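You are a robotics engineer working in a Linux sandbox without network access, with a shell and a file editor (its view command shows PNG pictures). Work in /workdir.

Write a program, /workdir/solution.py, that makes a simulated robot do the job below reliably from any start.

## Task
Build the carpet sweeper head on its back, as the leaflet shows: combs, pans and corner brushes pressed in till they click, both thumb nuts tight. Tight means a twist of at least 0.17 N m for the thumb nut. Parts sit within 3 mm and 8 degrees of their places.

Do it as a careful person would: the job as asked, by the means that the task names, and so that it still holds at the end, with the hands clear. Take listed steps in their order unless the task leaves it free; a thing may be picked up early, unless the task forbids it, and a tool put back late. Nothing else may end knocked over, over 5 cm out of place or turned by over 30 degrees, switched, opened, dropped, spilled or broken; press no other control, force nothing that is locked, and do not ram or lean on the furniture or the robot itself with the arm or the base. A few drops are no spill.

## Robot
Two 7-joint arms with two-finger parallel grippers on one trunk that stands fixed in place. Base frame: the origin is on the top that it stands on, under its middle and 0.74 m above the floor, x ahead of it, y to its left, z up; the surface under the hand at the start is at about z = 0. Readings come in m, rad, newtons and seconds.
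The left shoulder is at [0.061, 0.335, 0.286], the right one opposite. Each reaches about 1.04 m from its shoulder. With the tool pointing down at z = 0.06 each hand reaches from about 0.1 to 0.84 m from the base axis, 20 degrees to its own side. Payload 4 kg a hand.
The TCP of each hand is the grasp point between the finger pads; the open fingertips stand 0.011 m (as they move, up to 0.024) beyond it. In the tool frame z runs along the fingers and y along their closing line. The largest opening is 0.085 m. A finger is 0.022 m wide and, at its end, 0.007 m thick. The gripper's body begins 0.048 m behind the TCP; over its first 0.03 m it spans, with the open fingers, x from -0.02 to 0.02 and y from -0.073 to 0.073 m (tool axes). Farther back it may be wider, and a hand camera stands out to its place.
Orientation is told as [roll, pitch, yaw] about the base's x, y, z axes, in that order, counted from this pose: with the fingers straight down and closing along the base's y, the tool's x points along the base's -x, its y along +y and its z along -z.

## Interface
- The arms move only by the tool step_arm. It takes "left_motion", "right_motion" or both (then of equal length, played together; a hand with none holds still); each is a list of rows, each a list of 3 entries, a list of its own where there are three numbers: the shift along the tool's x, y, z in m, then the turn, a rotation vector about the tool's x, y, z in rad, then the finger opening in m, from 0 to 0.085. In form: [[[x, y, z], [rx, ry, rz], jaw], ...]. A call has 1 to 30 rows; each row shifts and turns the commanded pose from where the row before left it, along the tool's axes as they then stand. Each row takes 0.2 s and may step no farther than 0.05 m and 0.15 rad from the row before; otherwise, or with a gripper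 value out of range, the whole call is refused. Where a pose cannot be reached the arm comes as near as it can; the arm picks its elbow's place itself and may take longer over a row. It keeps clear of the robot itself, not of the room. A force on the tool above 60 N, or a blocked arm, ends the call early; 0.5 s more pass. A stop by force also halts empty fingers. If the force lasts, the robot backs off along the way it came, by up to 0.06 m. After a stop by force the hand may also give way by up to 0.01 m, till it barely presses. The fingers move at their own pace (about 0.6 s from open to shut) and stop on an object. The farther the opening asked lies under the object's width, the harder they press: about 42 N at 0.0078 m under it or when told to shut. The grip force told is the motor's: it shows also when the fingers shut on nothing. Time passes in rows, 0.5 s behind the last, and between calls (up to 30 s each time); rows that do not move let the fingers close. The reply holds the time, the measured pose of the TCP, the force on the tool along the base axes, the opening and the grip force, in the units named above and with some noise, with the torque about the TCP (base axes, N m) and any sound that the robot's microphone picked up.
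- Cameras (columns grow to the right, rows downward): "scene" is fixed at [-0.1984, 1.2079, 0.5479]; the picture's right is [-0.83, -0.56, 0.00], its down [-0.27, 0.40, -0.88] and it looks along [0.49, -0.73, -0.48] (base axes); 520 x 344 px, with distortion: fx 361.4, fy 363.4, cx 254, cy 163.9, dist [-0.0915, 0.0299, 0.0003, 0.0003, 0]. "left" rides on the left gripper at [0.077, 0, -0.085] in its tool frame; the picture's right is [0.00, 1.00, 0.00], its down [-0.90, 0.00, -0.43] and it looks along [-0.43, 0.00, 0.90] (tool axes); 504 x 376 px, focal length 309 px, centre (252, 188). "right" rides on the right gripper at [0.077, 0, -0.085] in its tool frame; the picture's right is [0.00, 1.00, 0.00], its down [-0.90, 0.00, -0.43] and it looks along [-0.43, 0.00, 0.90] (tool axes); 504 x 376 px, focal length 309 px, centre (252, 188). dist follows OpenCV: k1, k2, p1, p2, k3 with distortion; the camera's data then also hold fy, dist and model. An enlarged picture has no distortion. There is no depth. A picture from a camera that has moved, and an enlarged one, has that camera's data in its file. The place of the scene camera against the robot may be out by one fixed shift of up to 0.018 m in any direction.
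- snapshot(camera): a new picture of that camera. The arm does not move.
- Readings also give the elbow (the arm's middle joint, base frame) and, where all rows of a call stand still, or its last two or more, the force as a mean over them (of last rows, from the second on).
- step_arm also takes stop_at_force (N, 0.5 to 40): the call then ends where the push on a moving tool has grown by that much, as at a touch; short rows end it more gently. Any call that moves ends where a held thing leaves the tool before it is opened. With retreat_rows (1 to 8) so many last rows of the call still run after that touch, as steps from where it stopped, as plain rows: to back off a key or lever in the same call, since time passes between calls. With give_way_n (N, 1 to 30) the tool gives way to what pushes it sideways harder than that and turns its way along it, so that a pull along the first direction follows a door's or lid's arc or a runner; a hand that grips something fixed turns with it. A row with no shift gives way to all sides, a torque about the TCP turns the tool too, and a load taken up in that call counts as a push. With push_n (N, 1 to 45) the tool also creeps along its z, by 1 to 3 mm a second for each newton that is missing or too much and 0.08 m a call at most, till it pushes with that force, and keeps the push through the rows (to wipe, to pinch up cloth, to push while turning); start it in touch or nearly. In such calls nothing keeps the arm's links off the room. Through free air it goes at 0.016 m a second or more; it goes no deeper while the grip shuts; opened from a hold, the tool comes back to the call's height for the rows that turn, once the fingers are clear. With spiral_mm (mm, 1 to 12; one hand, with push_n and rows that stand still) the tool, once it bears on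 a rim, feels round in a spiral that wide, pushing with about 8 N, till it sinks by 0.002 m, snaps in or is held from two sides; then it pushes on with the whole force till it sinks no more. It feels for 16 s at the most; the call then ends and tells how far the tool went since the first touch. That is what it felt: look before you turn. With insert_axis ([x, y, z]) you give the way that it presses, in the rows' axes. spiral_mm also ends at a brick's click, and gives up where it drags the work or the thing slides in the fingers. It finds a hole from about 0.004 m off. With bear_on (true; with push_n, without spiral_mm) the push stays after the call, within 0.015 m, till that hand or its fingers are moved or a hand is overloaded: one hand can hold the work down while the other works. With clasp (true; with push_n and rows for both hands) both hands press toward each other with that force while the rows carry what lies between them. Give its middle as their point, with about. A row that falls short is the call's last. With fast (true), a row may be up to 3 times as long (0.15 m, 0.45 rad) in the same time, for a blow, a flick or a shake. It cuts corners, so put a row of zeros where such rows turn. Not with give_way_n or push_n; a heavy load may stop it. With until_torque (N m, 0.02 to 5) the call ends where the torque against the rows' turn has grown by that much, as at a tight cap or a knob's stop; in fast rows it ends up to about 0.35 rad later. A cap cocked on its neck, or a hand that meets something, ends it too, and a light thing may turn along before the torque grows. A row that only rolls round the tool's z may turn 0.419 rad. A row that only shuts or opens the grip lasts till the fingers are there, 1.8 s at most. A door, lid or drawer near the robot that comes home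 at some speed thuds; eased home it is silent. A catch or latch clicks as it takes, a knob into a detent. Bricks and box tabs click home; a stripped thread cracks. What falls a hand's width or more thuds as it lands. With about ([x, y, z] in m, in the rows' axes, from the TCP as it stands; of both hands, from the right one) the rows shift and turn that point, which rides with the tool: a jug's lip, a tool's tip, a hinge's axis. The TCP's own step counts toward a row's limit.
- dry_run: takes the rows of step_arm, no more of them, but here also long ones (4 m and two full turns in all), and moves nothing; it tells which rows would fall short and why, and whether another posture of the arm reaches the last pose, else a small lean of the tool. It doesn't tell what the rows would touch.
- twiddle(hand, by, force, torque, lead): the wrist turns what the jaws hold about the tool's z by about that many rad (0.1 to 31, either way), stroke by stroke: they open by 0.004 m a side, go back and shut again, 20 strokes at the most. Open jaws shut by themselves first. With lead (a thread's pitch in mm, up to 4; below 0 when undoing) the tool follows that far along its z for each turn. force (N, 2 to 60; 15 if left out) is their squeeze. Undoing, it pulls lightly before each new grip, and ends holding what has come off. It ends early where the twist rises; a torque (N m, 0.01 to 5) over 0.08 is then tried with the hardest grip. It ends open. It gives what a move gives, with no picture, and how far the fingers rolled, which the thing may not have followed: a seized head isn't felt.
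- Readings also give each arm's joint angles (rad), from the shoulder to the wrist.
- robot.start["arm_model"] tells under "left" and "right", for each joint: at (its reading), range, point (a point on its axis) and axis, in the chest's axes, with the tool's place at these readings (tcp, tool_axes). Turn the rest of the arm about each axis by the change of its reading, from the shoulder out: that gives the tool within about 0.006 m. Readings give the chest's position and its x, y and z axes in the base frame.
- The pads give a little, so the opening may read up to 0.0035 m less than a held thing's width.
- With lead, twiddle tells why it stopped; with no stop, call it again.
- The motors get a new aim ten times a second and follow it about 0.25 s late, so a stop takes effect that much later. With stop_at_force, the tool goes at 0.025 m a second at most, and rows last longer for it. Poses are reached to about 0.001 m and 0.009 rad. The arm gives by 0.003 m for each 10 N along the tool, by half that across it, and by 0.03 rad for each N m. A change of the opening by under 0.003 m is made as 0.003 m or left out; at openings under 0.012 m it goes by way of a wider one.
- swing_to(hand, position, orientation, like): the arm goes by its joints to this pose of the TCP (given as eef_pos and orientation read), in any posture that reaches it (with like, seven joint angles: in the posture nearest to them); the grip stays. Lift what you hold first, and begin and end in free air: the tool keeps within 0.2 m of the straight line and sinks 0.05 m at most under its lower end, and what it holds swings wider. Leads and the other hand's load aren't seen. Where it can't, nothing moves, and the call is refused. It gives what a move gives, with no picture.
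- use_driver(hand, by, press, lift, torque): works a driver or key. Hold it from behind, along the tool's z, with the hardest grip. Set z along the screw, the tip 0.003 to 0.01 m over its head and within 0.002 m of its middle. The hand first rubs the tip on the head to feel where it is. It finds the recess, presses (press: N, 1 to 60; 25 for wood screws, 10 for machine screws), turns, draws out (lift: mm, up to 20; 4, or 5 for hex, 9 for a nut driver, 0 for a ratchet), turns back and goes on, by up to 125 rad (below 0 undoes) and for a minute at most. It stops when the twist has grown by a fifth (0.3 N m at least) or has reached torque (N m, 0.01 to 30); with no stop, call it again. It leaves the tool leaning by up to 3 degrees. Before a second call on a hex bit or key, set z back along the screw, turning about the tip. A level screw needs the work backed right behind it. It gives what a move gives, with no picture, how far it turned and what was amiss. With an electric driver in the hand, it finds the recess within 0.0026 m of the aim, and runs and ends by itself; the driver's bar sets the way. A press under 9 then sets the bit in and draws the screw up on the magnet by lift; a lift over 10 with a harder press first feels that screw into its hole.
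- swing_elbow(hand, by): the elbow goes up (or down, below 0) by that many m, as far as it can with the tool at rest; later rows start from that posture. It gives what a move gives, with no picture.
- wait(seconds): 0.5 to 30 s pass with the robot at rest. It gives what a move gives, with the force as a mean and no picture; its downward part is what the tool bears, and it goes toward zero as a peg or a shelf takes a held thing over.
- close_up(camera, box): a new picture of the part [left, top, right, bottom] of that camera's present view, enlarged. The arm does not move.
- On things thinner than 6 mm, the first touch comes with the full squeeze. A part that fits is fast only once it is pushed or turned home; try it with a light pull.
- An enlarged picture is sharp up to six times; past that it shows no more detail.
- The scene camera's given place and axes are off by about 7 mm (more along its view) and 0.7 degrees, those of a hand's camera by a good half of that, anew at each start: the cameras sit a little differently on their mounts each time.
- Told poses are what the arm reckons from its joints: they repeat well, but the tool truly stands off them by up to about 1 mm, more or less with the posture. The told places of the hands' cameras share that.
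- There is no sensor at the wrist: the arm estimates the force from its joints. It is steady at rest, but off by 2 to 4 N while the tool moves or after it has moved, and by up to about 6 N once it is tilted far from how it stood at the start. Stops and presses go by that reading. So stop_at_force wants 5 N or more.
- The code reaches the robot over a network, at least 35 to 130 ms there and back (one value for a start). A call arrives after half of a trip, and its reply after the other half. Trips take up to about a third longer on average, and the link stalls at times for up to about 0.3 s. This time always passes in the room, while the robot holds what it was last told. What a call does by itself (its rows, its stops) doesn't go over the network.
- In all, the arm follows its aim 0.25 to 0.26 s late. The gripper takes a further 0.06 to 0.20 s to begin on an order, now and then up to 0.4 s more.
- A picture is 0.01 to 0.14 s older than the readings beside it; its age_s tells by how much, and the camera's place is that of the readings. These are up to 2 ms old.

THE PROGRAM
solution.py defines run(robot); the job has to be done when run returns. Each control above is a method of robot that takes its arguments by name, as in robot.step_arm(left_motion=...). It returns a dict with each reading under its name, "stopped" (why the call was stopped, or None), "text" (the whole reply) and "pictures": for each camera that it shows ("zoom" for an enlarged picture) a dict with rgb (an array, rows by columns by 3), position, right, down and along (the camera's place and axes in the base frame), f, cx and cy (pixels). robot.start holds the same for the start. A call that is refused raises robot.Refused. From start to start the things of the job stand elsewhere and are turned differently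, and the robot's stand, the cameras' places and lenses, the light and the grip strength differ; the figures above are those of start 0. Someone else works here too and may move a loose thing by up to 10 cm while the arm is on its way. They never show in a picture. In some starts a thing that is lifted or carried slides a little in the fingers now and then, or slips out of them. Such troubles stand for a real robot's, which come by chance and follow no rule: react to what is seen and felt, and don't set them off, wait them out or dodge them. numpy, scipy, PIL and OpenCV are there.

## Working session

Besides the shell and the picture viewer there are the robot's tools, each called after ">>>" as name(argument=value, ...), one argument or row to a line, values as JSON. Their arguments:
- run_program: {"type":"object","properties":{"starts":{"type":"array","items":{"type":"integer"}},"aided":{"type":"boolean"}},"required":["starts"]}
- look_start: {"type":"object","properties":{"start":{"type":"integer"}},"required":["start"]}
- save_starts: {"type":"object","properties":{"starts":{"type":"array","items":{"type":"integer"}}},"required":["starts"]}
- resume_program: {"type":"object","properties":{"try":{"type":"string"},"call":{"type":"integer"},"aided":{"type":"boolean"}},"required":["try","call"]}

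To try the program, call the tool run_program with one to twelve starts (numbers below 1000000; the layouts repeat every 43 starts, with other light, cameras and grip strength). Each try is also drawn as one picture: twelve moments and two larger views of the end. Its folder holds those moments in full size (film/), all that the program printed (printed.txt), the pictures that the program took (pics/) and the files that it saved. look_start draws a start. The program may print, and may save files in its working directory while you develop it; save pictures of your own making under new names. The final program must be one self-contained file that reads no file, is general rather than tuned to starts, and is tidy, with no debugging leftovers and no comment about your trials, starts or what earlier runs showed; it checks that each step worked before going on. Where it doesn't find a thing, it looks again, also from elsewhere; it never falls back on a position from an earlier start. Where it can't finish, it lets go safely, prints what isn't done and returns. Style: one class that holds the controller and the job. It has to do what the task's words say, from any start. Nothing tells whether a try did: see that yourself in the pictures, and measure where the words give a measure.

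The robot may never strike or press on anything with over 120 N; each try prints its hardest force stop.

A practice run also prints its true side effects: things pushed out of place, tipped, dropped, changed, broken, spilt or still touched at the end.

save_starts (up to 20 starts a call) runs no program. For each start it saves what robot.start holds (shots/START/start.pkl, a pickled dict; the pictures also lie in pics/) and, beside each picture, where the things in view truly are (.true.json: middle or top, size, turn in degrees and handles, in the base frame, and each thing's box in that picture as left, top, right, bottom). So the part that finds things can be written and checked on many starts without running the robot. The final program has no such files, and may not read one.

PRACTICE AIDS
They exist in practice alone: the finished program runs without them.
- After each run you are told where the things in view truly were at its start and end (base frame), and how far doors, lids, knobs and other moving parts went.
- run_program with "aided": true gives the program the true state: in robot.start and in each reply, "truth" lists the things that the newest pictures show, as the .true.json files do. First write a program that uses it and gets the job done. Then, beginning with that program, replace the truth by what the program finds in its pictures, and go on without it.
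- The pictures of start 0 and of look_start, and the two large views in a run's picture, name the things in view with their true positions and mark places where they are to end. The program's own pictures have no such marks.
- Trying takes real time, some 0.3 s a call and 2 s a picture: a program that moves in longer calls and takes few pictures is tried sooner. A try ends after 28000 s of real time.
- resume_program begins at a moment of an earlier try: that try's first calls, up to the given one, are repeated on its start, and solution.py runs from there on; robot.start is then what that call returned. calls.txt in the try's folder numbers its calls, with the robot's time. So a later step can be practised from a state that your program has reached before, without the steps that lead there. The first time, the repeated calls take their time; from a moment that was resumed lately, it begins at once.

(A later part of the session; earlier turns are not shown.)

```bash
cd /workdir && cat src/3_vision.py
```

```text
# ---------------------------------------------------------------- pictures

def make_view(picture, tool, mount, opening):
    image = cv2.GaussianBlur(picture["rgb"].astype(np.float32), (0, 0), 0.7)
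    return Record(image=image, tool=tool, camera=tool @ mount, f=picture["f"], masks={},
                  centre=np.array([picture["cx"], picture["cy"]]) - 0.5,
                  hand=(gripper(round(opening / MM)).shape, tool))


def project(view, points):
    local = (points - view.camera[:3, 3]) @ view.camera[:3, :3]
    return local[..., :2] / np.maximum(local[..., 2:], 0.01) * view.f + view.centre


def rays(view, pixels):
    flat = (pixels - view.centre) / view.f
    return np.c_[flat, np.ones(len(flat))] @ view.camera[:3, :3].T


def on_level(view, pixels, z):
    """Where the pixels' rays meet the level z."""
    way, eye = rays(view, pixels), view.camera[:3, 3]
    return eye + way * ((z - eye[2]) / np.minimum(way[:, 2:], -0.05))


def in_frame(view, pixels, border=3):
    return ((pixels > border) & (pixels < np.array(view.image.shape[1::-1]) - 1 - border)).all(-1)


def sample(image, pixels, outside=None):
    border = cv2.BORDER_REPLICATE if outside is None else cv2.BORDER_CONSTANT
    return cv2.remap(image, np.clip(pixels, -9, 9999).astype(np.float32), None, cv2.INTER_LINEAR,
                     borderMode=border, borderValue=outside or 0)


def covered(view, points, blockers, grow=1.2 * MM):
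    """Whether each point is hidden by one of the (shape, pose) pairs."""
    hidden = np.zeros(len(points), bool)
    for shape, frame in blockers:
        back = inv(frame)
        hidden |= crosses(shape, apply(back, points), apply(back, view.camera[:3, 3]), grow)
    return hidden


def depth_map(view, solids, grow=0.0):
    """For each pixel, the depth of the nearest of the (shape, pose) pairs; infinite where there is none."""
    rows, columns = view.image.shape[:2]
    grid = np.mgrid[1:rows:3, 1:columns:3][::-1].transpose(1, 2, 0)
    eye, ways = view.camera[:3, 3], rays(view, grid.reshape(-1, 2))
    depth = np.full(len(ways), np.inf)
    for shape, frame in solids:
        near = norm(np.cross(ways, frame[:3, 3] - eye), axis=1) < (shape.radius + grow) * norm(ways, axis=1)
        enter = passages(shape, apply(inv(frame), [eye]), apply(inv(frame), eye + ways[near]), grow)[0]
        depth[near] = np.minimum(depth[near], np.where(enter > 0, enter, np.inf).min(1))
    return cv2.resize(depth.reshape(grid.shape[:2]).astype(np.float32), (columns, rows), interpolation=cv2.INTER_NEAREST)


def colour_mask(view, colour):
    """1 where the picture has that colour, 0 where it has not, and NaN behind the fingers."""
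    if not view.masks:
        image = view.image
        light = image.max(2)
        plain = (light - image.min(2) < 0.3 * light) & (light > 0.7 * np.percentile(light, 70))
        grey = np.median(image[plain], axis=0) if plain.sum() > 500 else np.full(3, 140.0)
        tint = (image / grey).astype(np.float32)
        hue, strength, value = cv2.split(cv2.cvtColor(tint, cv2.COLOR_RGB2HSV))
        vivid = strength * value > 0.05
        around = cv2.morphologyEx(cv2.blur(value, (3, 3)), cv2.MORPH_CLOSE, patch(view, 0.045))
        red = vivid & ((hue < 14) | (hue > 340)) & (strength > 0.38)
        green = (hue > 75) & (hue < 170) & (strength > 0.17) & (strength * value > 0.035)
        excess_green, nearby = np.maximum(tint[..., 1] - tint[..., [0, 2]].max(2), 0), np.ones((11, 11))
        fingers = np.isfinite(depth_map(view, [view.hand], 1.5 * MM))
        masks = {
            "red": red | (strength > 0.3) & cv2.morphologyEx(np.uint8(red), cv2.MORPH_CLOSE, patch(view, 0.12)),
            "yellow": vivid & (hue > 36) & (hue < 68) & (strength > np.clip(1.5 - value, 0.16, 0.55)),
            "wood": vivid & (hue > 15) & (hue < 43) & (strength > 0.27),
            "green": green,
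            "greenness": 1.5 * excess_green / (cv2.dilate(excess_green, nearby) + 0.06 * cv2.dilate(value, nearby) + 0.01),
            "tufted": cv2.morphologyEx(green | speckled(view, value, strength < 0.45), cv2.MORPH_CLOSE, disc(view, 0.008)),
            "blue": vivid & (hue > 195) & (hue < 235) & (strength > 0.38),
            "dark": (value < 0.62 * around) & (strength * value < 0.13),
            "inked": (strength > 0.3) | (value < 0.6 * around),
            "bare": (strength < 0.22) & (value > 0.7 * around),
            "bristly": solidified(mottled(value, disc(view, 0.007), 0.22, 0.02) & (hue > 8) & (hue < 42) & (strength > 0.25),
                                  disc(view, 0.005), disc(view, 0.014)),
            "grey": solidified(edged(view, value) & (strength < 0.22) & (value > 0.25 * around), disc(view, 0), disc(view, 0.007))}
        view.masks = {name: np.where(fingers, np.nan, mask).astype(np.float32) for name, mask in masks.items()}
    return view.masks[colour]


def patch(view, width, form=cv2.MORPH_RECT):
    """A square of pixels that is about that wide on the table."""
    return cv2.getStructuringElement(form, (max(3, int(width * view.f / view.camera[2, 3]) | 1),) * 2)


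def disc(view, width):
    return patch(view, width, cv2.MORPH_ELLIPSE)


def speckled(view, value, pale):
    """Where the picture is speckled as by tufts of bristles; from afar they show as corners only."""
    if view.camera[2, 3] > 0.31:
        speckle = np.sqrt(np.abs(cv2.cornerMinEigenVal(value, 5))) > 0.028 * (cv2.blur(value, (5, 5)) + 0.05)
        return cv2.erode(cv2.morphologyEx(np.uint8(speckle & pale), cv2.MORPH_OPEN, disc(view, 0.016)), disc(view, 0))
    return solidified(mottled(value, disc(view, 0.005), 0.2, 0.07) & pale, disc(view, 0.003), disc(view, 0.01))


def mottled(value, grain, contrast, floor):
    """Where light and dark alternate within the size of that grain."""
    high, low = (cv2.morphologyEx(value, way, grain) for way in (cv2.MORPH_CLOSE, cv2.MORPH_OPEN))
    return high - low > contrast * (high + floor)


def edged(view, value):
    """Where sharp edges lie close together, as they do on a wheel but not on the table of the same colour."""
    detail = np.abs(value - cv2.GaussianBlur(value, (0, 0), 1.6))
    sharp = detail > np.maximum(0.022 * (value + 0.15), 5 * np.percentile(detail, 35))
    return cv2.erode(solidified(sharp, disc(view, 0.014), disc(view, 0.008)), np.ones((3, 3)))


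def solidified(mask, gaps, specks):
    """The mask with gaps of one size filled and specks of another taken away."""
    return cv2.morphologyEx(cv2.morphologyEx(np.uint8(mask), cv2.MORPH_CLOSE, gaps), cv2.MORPH_OPEN, specks)


def search(score, spread, count=1000, rounds=4):
    """Random search around zero that narrows down on the best trials; score(trials, fineness)."""
    random = np.random.default_rng(1)
    best = np.zeros((1, len(spread)))
    for k in range(rounds):
        noise = random.normal(size=(count, len(spread))) * spread * (0.6 * 0.45 ** k if k else 1.2)
        trials = np.r_[best, best[random.integers(len(best), size=count)] + noise]
        scores = score(trials, 0.5 ** k)
        best = trials[np.argsort(-scores)[:max(3, 24 >> k)]]
    return best[0], scores.max()


def visible_edges(shape, frame, view, blockers, outline):
    """Points on the edges of a solid or a tracing that are in sight, and the direction across each edge."""
    eye = apply(inv(frame), view.camera[:3, 3])
    is_tracing = not hasattr(shape, "middle")
    points, tangents = (shape.points, shape.tangents) if is_tracing else edges_seen(shape, eye)
    keep = in_frame(view, project(view, apply(frame, points)))
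    keep[keep] = ~covered(view, apply(frame, points[keep]), blockers)
    points, across = points[keep], np.cross(tangents[keep], points[keep] - eye)
    across /= norm(across, axis=1, keepdims=True) + 1e-12
    if outline and not is_tracing:
        ahead, back = (crosses(shape, points + s * 0.7 * MM * across, eye, behind=True) for s in (1, -1))
        points, across = points[ahead != back], (across * np.where(ahead, -1, 1)[:, None])[ahead != back]
    return apply(frame, points), across @ frame[:3, :3].T


def edge_model(shape, frame, view, about, blockers, outline):
    """The model's visible edge points in the picture: pixels, normals, their change with the pose, px per m."""
    world, across = visible_edges(shape, frame, view, blockers, outline)
    normals = (across @ view.camera[:3, :3])[:, :2]
    length = norm(normals, axis=1, keepdims=True) + 1e-9
    scale = view.f / ((world - view.camera[:3, 3]) @ view.camera[:3, 2:3]) / length
    local = across @ about[:3, :3]
    slopes = np.c_[local, np.cross(apply(inv(about), world), local)] * scale
    return project(view, world), normals / length, slopes, scale[:, 0]


def edge_profiles(image, pixels, normals, offsets):
    """Contrast across each edge point at these offsets; in a mask, the fall from inside to outside."""
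    image = image if image.ndim == 3 else cv2.GaussianBlur(image, (3, 3), 0.8)
    step = offsets[1] - offsets[0]
    line = np.r_[offsets[0] - step, offsets, offsets[-1] + step]
    spots = pixels[:, None] + line[:, None] * normals[:, None]
    along = (normals[:, ::-1] * [1, -1])[:, None]
    values = sum(sample(image, spots + k * along) for k in (-1.7, 0, 1.7)) / 3
    fall = values[:, :-2] - values[:, 2:]
    return norm(fall, axis=2) if image.ndim == 3 else 60 * np.maximum(np.nan_to_num(fall), 0)


def edge_peaks(image, pixels, normals):
    """Strength and offset of the edges that cross each normal near its point."""
    offsets = np.arange(-7, 7.1, 0.5)
    contrast = edge_profiles(image, pixels, normals, offsets)
    left, middle, right = contrast[:, :-2], contrast[:, 1:-1], contrast[:, 2:]
    return (middle * ((middle >= left) & (middle >= right) & (middle > 3)),
            offsets[1:-1] + 0.25 * (right - left) / np.maximum(2 * middle - left - right, 1e-3))


def nearest_edges(peaks, places, expected, slack):
    """For each point, the strength of the best edge near the expected offset, and how far it lies from there."""
    misses = np.clip(places - expected[:, None], -20, 20)
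    pick = np.arange(len(peaks)), (np.sqrt(peaks) * np.exp(-(misses / slack[:, None]) ** 2)).argmax(1)
    return peaks[pick], np.where(peaks[pick] > 0, misses[pick], 0)


def trace(shape, frame, view, blockers):
    """A tracing of a thing: all the edges that the picture shows on it, laid onto its solid."""
    slopes = np.stack([cv2.Sobel(view.image, -1, 1, 0), cv2.Sobel(view.image, -1, 0, 1)], -1)
    rows, columns = np.nonzero(cv2.Canny(*np.moveaxis(slopes, -1, 0).astype(np.int16).copy(), 25, 50, L2gradient=True))
    pixels, slopes = np.c_[columns, rows].astype(float), slopes[rows, columns]
    normals = slopes[np.arange(len(rows)), norm(slopes, axis=2).argmax(1)]
    normals /= norm(normals, axis=1, keepdims=True)
    misses = nearest_edges(*edge_peaks(view.image, pixels, normals), 0 * rows, 1 + 0 * rows)[1]
    way, eye = rays(view, pixels + misses[:, None] * normals), view.camera[:3, 3]
    depth = np.fmin.reduce(passages(shape, apply(inv(frame), [eye]), apply(inv(frame), eye + way), 0.6 * MM)[0], 1)
    points, tangents = eye + way * depth[:, None], np.cross(way, normals @ view.camera[:3, :2].T)
    keep = np.isfinite(depth) & (np.abs(misses) < 1)
    keep[keep] = ~covered(view, points[keep], [view.hand, *blockers])
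    return Record(points=apply(inv(frame), points[keep]), tangents=tangents[keep] @ frame[:3, :3])


def align(shape, frame, views, spread, about=None, blockers=(), colour=None):
    """Fit a model's edges to one picture or several, or its outline to where they show a colour.

    spread is the doubt about the pose: three shifts and three turns in the frame about.
    Gives the fitted pose and the share of the model's edge points that lie on an edge (NaN if too few show).
    """
    about = pose(frame[:3, 3]) if about is None else about
    images = [colour_mask(view, colour) if colour else view.image for view in views]
    spread, change, share = np.array(spread, float), np.zeros(6), 0.0

    def moved():
        return about @ pose(change[:3], change[3:]) @ inv(about) @ frame

    for doubt in (1.0, 0.25, 0.0):
        models = [edge_model(shape, moved(), view, about, [view.hand, *blockers], bool(colour)) for view in views]
        scans = [(image, *model[:2]) for image, model in zip(images, models) if len(model[0])]
        _, normals, slopes, scale = map(np.concatenate, zip(*models))
        if len(normals) < 15:
            return frame, np.nan
        if np.percentile(norm(slopes * spread * doubt, axis=1), 90) > 1:
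            change += best_overlay(scans, slopes, spread, doubt, change)
        if doubt < 1:
            change, share = snap_to_edges(scans, normals, slopes, scale, spread, change)
    return moved(), share


def best_overlay(scans, slopes, spread, doubt, change):
    """The change of pose that lays the most edge points on contrast."""
    some = slice(None, None, 1 + len(slopes) // 500)
    slopes = slopes[some]
    wander = np.percentile(norm(slopes * spread * doubt, axis=1), 90)
    step = max(1.0, wander / 20)
    count = int(3 * wander / step) + 4
    contrast = np.vstack([edge_profiles(*scan, step * np.arange(-count, count + 1)) for scan in scans])[some]
    contrast = (contrast / (contrast + 25)).astype(np.float32)
    starts = np.arange(len(slopes)) * (2 * count + 1)

    def score(trials, fineness):
        width = int(0.3 * wander * fineness / step) | 1
        table = cv2.blur(cv2.dilate(contrast, np.ones((1, width), np.uint8)), (width, 1))
        table[:, [0, -1]] = 0
        index = np.clip(trials @ slopes.T / step + count + 0.5, 0, 2 * count).astype(int)
        return table.ravel()[index + starts].mean(1) - 0.003 * (((change + trials) / spread) ** 2).sum(1)

    return search(score, spread * doubt)[0]


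def snap_to_edges(scans, normals, slopes, scale, spread, start):
    """Robust least squares on the nearest strong edges. In the share of hits, the rarest direction counts extra."""
    peaks, places = map(np.vstack, zip(*(edge_peaks(*scan) for scan in scans)))
    tolerance = np.maximum(0.7, 0.3 * MM * scale)
    change = start.copy()
    for slack in (3, 2, 1.5, 1, 1, 1):
        strength, miss = nearest_edges(peaks, places, slopes @ (change - start), 2 * slack * tolerance)
        weight = strength / (strength + 10) / (1 + (miss / (slack * tolerance)) ** 2) / tolerance ** 2
        weight *= min(1, 150 / len(slopes))
        change += np.linalg.solve((slopes.T * weight) @ slopes + np.diag(spread ** -2),
                                  slopes.T @ (weight * miss) - change / spread ** 2)
    rare = (normals @ np.linalg.eigh(normals.T @ normals)[1][:, 0]) ** 4 + 1e-9
    return change, np.average((strength > 5) & (np.abs(miss) < 1.5 * tolerance), weights=1 + rare / rare.mean())
```

```bash
cd /workdir && cat src/4_finding.py
```

```text
# ---------------------------------------------------------------- finding things

COLOURS = {"housing": "red", "rack": "wood", "cradle": "wood", "comb": "yellow", "pan": "blue", "wheel": "grey",
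           "roller": "bristly", "guard": "dark", "nut": "yellow", "brush": "tufted"}
TILTS = {"comb": (0, 1.728), "brush": (0, PI / 2, PI), "nut": (0, PI / 2, PI)}
ALIKE = {"comb": ("nut",), "nut": ("comb",), "wheel": ("guard", "brush"), "guard": ("wheel", "roller")}
ON_TABLE = (0.004, 0.004, 0.0005, 0.003, 0.003, 0.03)
PROPPED = (0.002, 0.002, 0.002, 0.05, 0.05, 0.05)


def new_thing(kind, frame, base=None, seat=None, lost=False, propped=False):
    """A thing on the table, on a base, or propped anyhow. It has a seat once built in, and knows where it was missed."""
    return Record(kind=kind, frame=frame, base=base, seat=seat, lost=lost, propped=propped, mistaken=[])


def resting(kind, tilt=0.0):
    """The pose of a thing that rests on the table at the origin, tipped about its x."""
    points = apply(spin(x=tilt), SKINS[kind])
    low, high = points.min(0), points.max(0)
    return shift(0, -(low[1] + high[1]) / 2, -low[2]) @ spin(x=tilt)


def levelled(kind, frame):
    """The resting pose nearest to that pose."""
    rest = max((resting(kind, s * tilt) for tilt in TILTS.get(kind, [0]) for s in BOTH), key=lambda rest: rest[2, :3] @ frame[2, :3])
    return upright(frame @ inv(rest)) @ rest


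def laid_flat(kind, frame):
    """The resting pose that a part at that pose, or at one that looks the same, is nearest to."""
    return min((levelled(kind, same) for same in frame @ SYMMETRIES[kind]), key=lambda flat: apart(kind, flat, frame))


def apart(kind, a, b):
    """How far a part at one pose stands out from itself at another."""
    return distance(BULKS[kind], apply(inv(a) @ b, SKINS[kind][::7])).max()


def contents(kind, frame):
    """Kind and pose of the parts that a full holder bears."""
    if kind == "rack":
        return [("wheel", frame @ shift(x * MM, 0, 0.030)) for x in RACK_SLOTS]
    return [("roller", frame @ shift(0, s * 0.036, 0.028)) for s in BOTH if kind == "cradle"]


def placed(trials, points):
    """The points, turned and shifted on the table by each trial (x, y, yaw)."""
    flat = (points[:, 0] + 1j * points[:, 1]) * np.exp(1j * trials[:, 2:]) + trials[:, :1] + 1j * trials[:, 1:2]
    return np.stack([flat.real, flat.imag, np.broadcast_to(points[:, 2], flat.shape)], -1)


def coverage(views, colour, points):
    """For each set of points, the share of their sightings that show the colour."""
    total = count = 0
    for view in views:
        values = sample(colour_mask(view, colour), project(view, points), outside=np.nan)
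        total, count = total + np.nansum(values, -1), count + np.isfinite(values).sum(-1)
    return total / np.maximum(count, 0.8 * points.shape[-2])


def best_places(views, colour, inside, outside, trials, spread, turns=(0,)):
    """Near the best trial, turned each way, the place where the inside points show the colour and the outside ones don't."""
    def score(some):
        return coverage(views, colour, placed(some, inside)) - 0.7 * coverage(views, colour, placed(some, outside))

    for start in trials[score(trials).argmax()] + np.outer(turns, (0, 0, 1)):
        change, best = search(lambda some, _: score(start + some), np.array(spread), count=200)
        x, y, yaw = start + change
        yield pose((x, y, 0), (0, 0, yaw)), best


@lru_cache(maxsize=None)
def probes(kind, tilt):
    """Points within a resting thing, and points on the table around it."""
    rest, shape = resting(kind, tilt), SHAPES[kind]
    reach = shape.radius + 0.02
    ground = np.random.default_rng(0).uniform((-reach, -reach, 0), (reach, reach, 0), (4000, 3))
    outline = apply(rest, SKINS[kind])[:, :2]
    away = cKDTree(outline).query(ground[:, :2])[0]
    return apply(rest, shape.filling), ground[(away > 0.004) & (away < 0.011)][:60]


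def shown_share(view, points):
    """The share of the points that lie in the picture and not behind the fingers."""
    return np.isfinite(sample(colour_mask(view, "red"), project(view, points)[None], outside=np.nan)).mean()


def sightings(kind, views, tilts, others, near=None, within=0.0):
    """Things of a kind that rest on the table beside the others, the likeliest first.

    With near, only those within that distance of this pose.
    """
    shape, colour, random, found = SHAPES[kind], COLOURS[kind], np.random.default_rng(2), []
    size = np.sort(shape.high - shape.low)
    for view in views:
        mask = cv2.morphologyEx(np.uint8(colour_mask(view, colour) == 1), cv2.MORPH_CLOSE,
                                patch(view, 0.018 if kind == "rack" else 0.004))
        count, labels, stats, _ = cv2.connectedComponentsWithStats(mask)
        areas = stats[:, cv2.CC_STAT_AREA] * (view.camera[2, 3] / view.f) ** 2 / (size[1] * size[2])
        for label in np.flatnonzero((areas > 0.08) & (areas < 12) & (np.arange(count) > 0)):
            pixels = random.permutation(np.argwhere(labels == label)[:, ::-1])[:500]
            spots = on_level(view, pixels, size[0] / 2)
            spots = spots[~covered(view, spots, bulks(others), grow=0.002)]
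            if near is not None:
                spots = spots[norm(spots[:, :2] - near[:2, 3], axis=1) < within + shape.radius]
            for _ in range(3):
                spots = spots[~covered(view, spots, bulks(found), grow=0.006)]
                if areas[label] * len(spots) < (0.2 if areas[label] > 0.5 else 0.06) * len(pixels):
                    break
                thing = max((fit for tilt in tilts for fit in fit_blob(kind, views, tilt, spots, random)),
                            key=lambda fit: fit.quality, default=None)
                if thing is None or thing.quality < 0.3:
                    break
                found.append(thing)
    found = [thing for thing in found if near is None or gap(thing.frame, near) < within]
    found = [thing for thing in found if stands_free(thing, views, others)]
    found.sort(key=lambda thing: -thing.quality)
    return [a for k, a in enumerate(found) if not any(overlap(a, b) for b in found[:k])]


def stands_free(thing, views, others):
    """Whether a sighting is more than a piece of some other thing."""
    points = apply(thing.frame, SHAPES[thing.kind].filling)
    return not any(overlap(thing, other, -0.002) for other in others) and any(
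        shown_share(view, points) > 0.3 and covered(view, points, bulks(others)).mean() < 0.5 for view in views)


def overlap(a, b, grow=0.004):
    points = apply(inv(b.frame) @ a.frame, SHAPES[a.kind].filling)
    return np.mean(distance(BULKS[b.kind], points) < grow) > 0.15


def bulks(things):
    return [(BULKS[thing.kind], thing.frame) for thing in things]


def fit_blob(kind, views, tilt, spots, random):
    """Lay a resting thing over the spots of a coloured blob, in each way that gives about the same outline."""
    shape, colour = SHAPES[kind], COLOURS[kind]
    shares = [shown_share(view, spots) for view in views]
    views = [views[k] for k in np.argsort(shares)[::-1][:3] if shares[k] > 0]
    trials = np.c_[spots[random.integers(len(spots), size=700), :2], random.uniform(-PI, PI, 700)]
    turns = (0, PI / 2) if kind == "housing" else (0, PI) if 0 < tilt < PI else (0,)
    for place, score in best_places(views, colour, *probes(kind, tilt), trials, (0.15 * shape.radius,) * 2 + (0.12,), turns):
        if score > 0.35:
            frame = place @ resting(kind, tilt)
            shown = [shown_share(view, apply(frame, shape.filling)) for view in views]
            fits = [measure(kind, frame, view, 2.5, [(SHAPES[part], at) for part, at in contents(kind, frame)])
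                    for view, share in zip(views, shown) if share >= 0.9 * max(shown)]
            frame, quality = max(fits, key=lambda fit: np.nan_to_num(fit[1]))
            yield Record(kind=kind, frame=frame, quality=np.nan_to_num(quality) * likeness(kind, frame, views))


def measure(kind, frame, view, doubt, blockers):
    """Fit a resting thing, first to its colour's outline and then to its edges; gives pose and share of edges."""
    spread = np.multiply(ON_TABLE, (doubt, doubt, 1, 1, 1, doubt))
    frame, outline = align(BULKS[kind], frame, [view], spread, None, blockers, COLOURS[kind])
    frame, edges = fit_edges(kind, frame, [view], np.multiply(ON_TABLE, 0.5), blockers)
    weight = {"wheel": 0, "roller": 0, "housing": 0.3}.get(kind, 0.5)
    return frame, edges if np.isnan(outline) else weight * outline + (1 - weight) * edges


def fit_edges(kind, frame, views, spread, blockers, about=None):
    """Fit a thing to its edges; a brush to the outline of its green body or, where its tufts hide that, to theirs."""
    if kind != "brush":
        return align(SHAPES[kind], frame, views, spread, about, blockers)
    eyes = apply(inv(frame), [view.camera[:3, 3] for view in views])
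    oblique = [view for view, eye in zip(views, eyes) if eye[2] < 0.96 * norm(eye)]
    if oblique:
        return align(SHAPES[kind], frame, oblique, spread, about, blockers, "greenness")
    return align(BULKS[kind], frame, views, spread, about, blockers, "tufted")


def likeness(kind, frame, views):
    """How well the colours within a thing's outline bear it out, from 0 to 1."""
    filling = apply(frame, SHAPES[kind].filling)[None]
    share = coverage(views, COLOURS[kind], filling)[0]
    if kind == "brush":
        share *= min(1, 0.6 + 4 * max(coverage([view], "green", filling)[0] for view in views))
        share *= min(1, 1.3 - coverage(views, "dark", filling)[0])
    return share


def evidence(kind, view, things):
    """What a picture shows of that kind's colour beside the known things, in blobs, and how far these things are."""
    alike = [thing for thing in things if thing.kind not in SHAPES or thing.kind in (kind, *ALIKE.get(kind, ()))]
    known = solidified(np.isfinite(depth_map(view, bulks(alike), 0.002)), disc(view, 0.02), disc(view, 0))
    mask = np.where(known, np.nan, colour_mask(view, COLOURS[kind]))
    count, labels = cv2.connectedComponents(solidified(mask == 1, disc(view, 0.004), disc(view, 0)))
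    size = np.sort(SHAPES[kind].high - SHAPES[kind].low)
    blobs = [np.argwhere(labels == label)[:, ::-1] for label in range(1, count)]
    blobs = [blob for blob in blobs if len(blob) * (view.camera[2, 3] / view.f) ** 2 > 0.1 * size[0] * size[2]]
    return Record(view=view, mask=mask, blobs=blobs, depth=np.minimum(depth_map(view, bulks(things), -0.001), 9),
                  outside=cv2.distanceTransform(np.uint8(mask == 0), cv2.DIST_L2, 3))


def blob_near(seen, point, reach):
    """The pixels of those blobs whose middles lie about within reach of a point."""
    eye = seen.view.camera[:3, 3]
    away = np.array([norm(blob.mean(0) - project(seen.view, point)) * norm(point - eye) / seen.view.f for blob in seen.blobs])
    return np.vstack([np.zeros((0, 2))] + [blob for blob, far in zip(seen.blobs, away) if far < reach])


def misfit(kind, frames, seen, blob, tolerance):
    """For each pose, how much of the part would show where its colour doesn't, plus how much of the blob is left over."""
    view, cloud = seen.view, SHAPES[kind].filling
    points = cloud @ frames[:, :3, :3].transpose(0, 2, 1) + frames[:, None, :3, 3]
    pixels, depth = project(view, points).astype(np.float32), (points - view.camera[:3, 3]) @ view.camera[:3, 2]
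    scale = depth.mean(1, keepdims=True) / view.f / tolerance
    astray = sample(seen.outside, pixels, outside=0) * (depth < sample(seen.depth, pixels)) * scale
    some = blob[::1 + len(blob) // 50].astype(np.float32)
    spare = np.sqrt(np.maximum(((pixels ** 2).sum(2)[..., None] - 2 * pixels @ some.T).min(1) + (some ** 2).sum(1), 0)) * scale
    return (2 * (astray / (1 + astray)).mean(1) + (spare / (3 + spare)).sum(1) / max(1, len(some))
            + np.maximum(0.001 - points[..., 2].min(1), 0) / (10 * tolerance))


def outlined(kind, sights, starts, rounds):
    """From these poses, narrow down on the one at which a part best covers the blobs; sights are (evidence, blob) pairs."""
    random, shape = np.random.default_rng(4), SHAPES[kind]
    middle, frames = shift(*shape.filling.mean(0)), starts
    extent = norm(np.cross(np.eye(3)[:, None], shape.filling - middle[:3, 3]), axis=2).max(1)
    for step in 0.0008 * 1.45 ** np.arange(rounds)[::-1]:
        costs = sum(misfit(kind, frames, *sight, 2 * step) for sight in sights)
        frames = frames[np.argsort(costs)[:3 + int(2500 * step)]]
        noise = np.tile(np.eye(4), (400, 1, 1))
        noise[:, :3, :3] = Rotation.from_rotvec(random.normal(size=(400, 3)) * step / extent).as_matrix()
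        noise[:, :3, 3] = random.normal(size=(400, 3)) * 0.6 * step
        frames = np.r_[frames, random.choice(frames, 400) @ middle @ noise @ inv(middle)]
    return frames[0]


def first_guesses(kind, point):
    """Poses of a part around a point, half of them nearly level."""
    random, shape = np.random.default_rng(5), SHAPES[kind]
    angles = random.uniform(-PI, PI, (2000, 3))
    angles[:1000, :2] = np.round(angles[:1000, :2] * (2 / PI, 0.3)) * PI / 2
    frames = np.tile(np.eye(4), (len(angles), 1, 1))
    frames[:, :3, :3] = Rotation.from_euler("xyz", angles).as_matrix()
    frames[:, :3, 3] = point + random.normal(size=angles.shape) * (0.2 * shape.radius, 0.2 * shape.radius, 0.015)
    return frames @ shift(*-shape.filling.mean(0))


def agreement(kind, frame, sights):
    """How well a part at that pose and the blobs cover each other, from 0 to 1."""
    shares, shape = [], SHAPES[kind]
    for seen, blob in sights:
        view, points = seen.view, apply(frame, shape.filling)
        pixels, eye = project(view, points)[None], view.camera[:3, 3]
        shown = (points - eye) @ view.camera[:3, 2] < sample(seen.depth, pixels)[0]
        inside = sample(seen.mask.astype(np.float32), pixels, outside=np.nan)[0, shown]
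        ends = apply(inv(frame), eye + rays(view, blob[::1 + len(blob) // 200]))
        explained = crosses(BULKS[kind], ends, apply(inv(frame), eye), 0.0015)
        shares.append((np.nansum(inside) / max(15, np.isfinite(inside).sum(), 0.7 * len(inside)), explained.sum() / max(1, len(ends))))
    return np.mean(shares, axis=0).prod()


def strays(kind, view, things):
    """Places where a picture may show a part of that kind that is none of the things, each with its likelihood."""
    seen = evidence(kind, view, things)
    for blob in sorted(seen.blobs, key=len, reverse=True)[:8]:
        point = on_level(view, blob, 0.025).mean(0)
        sights = [(seen, blob_near(seen, point, 0.1 if kind == "roller" else 0.002))]
        frame = outlined(kind, sights, first_guesses(kind, point)[::2], 6)
        edges = fit_edges(kind, frame, [view], np.multiply(PROPPED, 2), bulks(things))[1]
        yield Record(frame=pose(point), quality=(np.nan_to_num(edges) + agreement(kind, frame, sights)) / 2)


def identify(kind, views, point, things, niches):
    """The pose of a part near a point, from close pictures: lying on the table, in one of the niches, or propped."""
    def refined(frame, propped):
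        spread = np.multiply(PROPPED, 1.5) if propped else ON_TABLE
        frame = fit_edges(kind, frame, views, spread, bulks(things))[0]
        option = new_thing(kind, frame if propped else levelled(kind, frame), propped=propped)
        edges = [fit_edges(kind, option.frame, [view], np.divide(spread, 4), bulks(things))[1] for view in views]
        sunk = np.mean(clearance(apply(option.frame, SKINS[kind]), things) < -0.001)
        option.quality = (np.mean(np.nan_to_num(edges)) + agreement(kind, option.frame, sights)) / 2 - 2 * sunk
        option.rank = option.quality + 0.02 * option.frame[2, 2] - 0.06 * propped + right_way_up(kind, option.frame, views)
        return option

    shape, middle, options = SHAPES[kind], shift(*SHAPES[kind].filling.mean(0)), []
    sights = [(seen, blob_near(seen, point, shape.radius + 0.012)) for seen in (evidence(kind, view, things) for view in views)]
    rough = outlined(kind, sights, first_guesses(kind, point), 9)
    for turn in VARIANTS[kind]:
        frame = outlined(kind, sights, (rough @ middle @ turn @ inv(middle))[None], 1 if kind == "wheel" else 5)
        options.append(refined(max(frame @ FLIPS[kind], key=lambda flipped: flipped[2, 2]), True))
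        options.append(refined(laid_flat(kind, options[-1].frame), False))
    options += [refined(niche.frame, True) for niche in niches if gap(niche.frame @ middle, rough @ middle) < 0.02]
    best = max(options, key=lambda option: option.rank)
    found = min((niche for niche in niches if niche.base and apart(kind, niche.frame, best.frame) < 0.0022),
                key=lambda niche: apart(kind, niche.frame, best.frame), default=best)
    found.quality = best.quality
    return found


def right_way_up(kind, frame, views):
    """A bonus for a brush whose body lies where the green is; it shows mostly green only from below."""
    if kind != "brush":
        return 0
    filling = SHAPES[kind].filling
    body, tufts = (coverage(views, "green", apply(frame, filling[side * (filling[:, 2] - 0.01) > 0])[None])[0] for side in BOTH)
    return 0.3 * (body - tufts + frame[2, 2] * (0.65 - (body + tufts) / 2))


def find_leaflet(views, housing):
    """The leaflet stands behind the housing; its nine red drawings give its place."""
    def face(across, up):
        return np.array([(-0.097 + 0.55 * u, a, 0.835 * u) for a in across for u in up])

    drawings = face([y + d for y in (-0.135, 0, 0.135) for d in (-0.025, 0, 0.025)],
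                    [u + d for u in (0.047, 0.122, 0.214) for d in (-0.008, 0.008)])
    margins = np.r_[face((-0.205, -0.069, 0.069, 0.205), np.linspace(0.01, 0.26, 8)),
                    face(np.linspace(-0.2, 0.2, 9), (0.003, 0.085, 0.17, 0.27))]
    trials = np.random.default_rng(3).uniform(-1, 1, (3000, 3)) * (0.15, 0.15, 0.5) + (*housing[:2, 3], 0) + (0.31, 0, 0)
    return next(best_places(views, "inked", drawings, margins, trials, (0.02, 0.02, 0.08)))[0]
```

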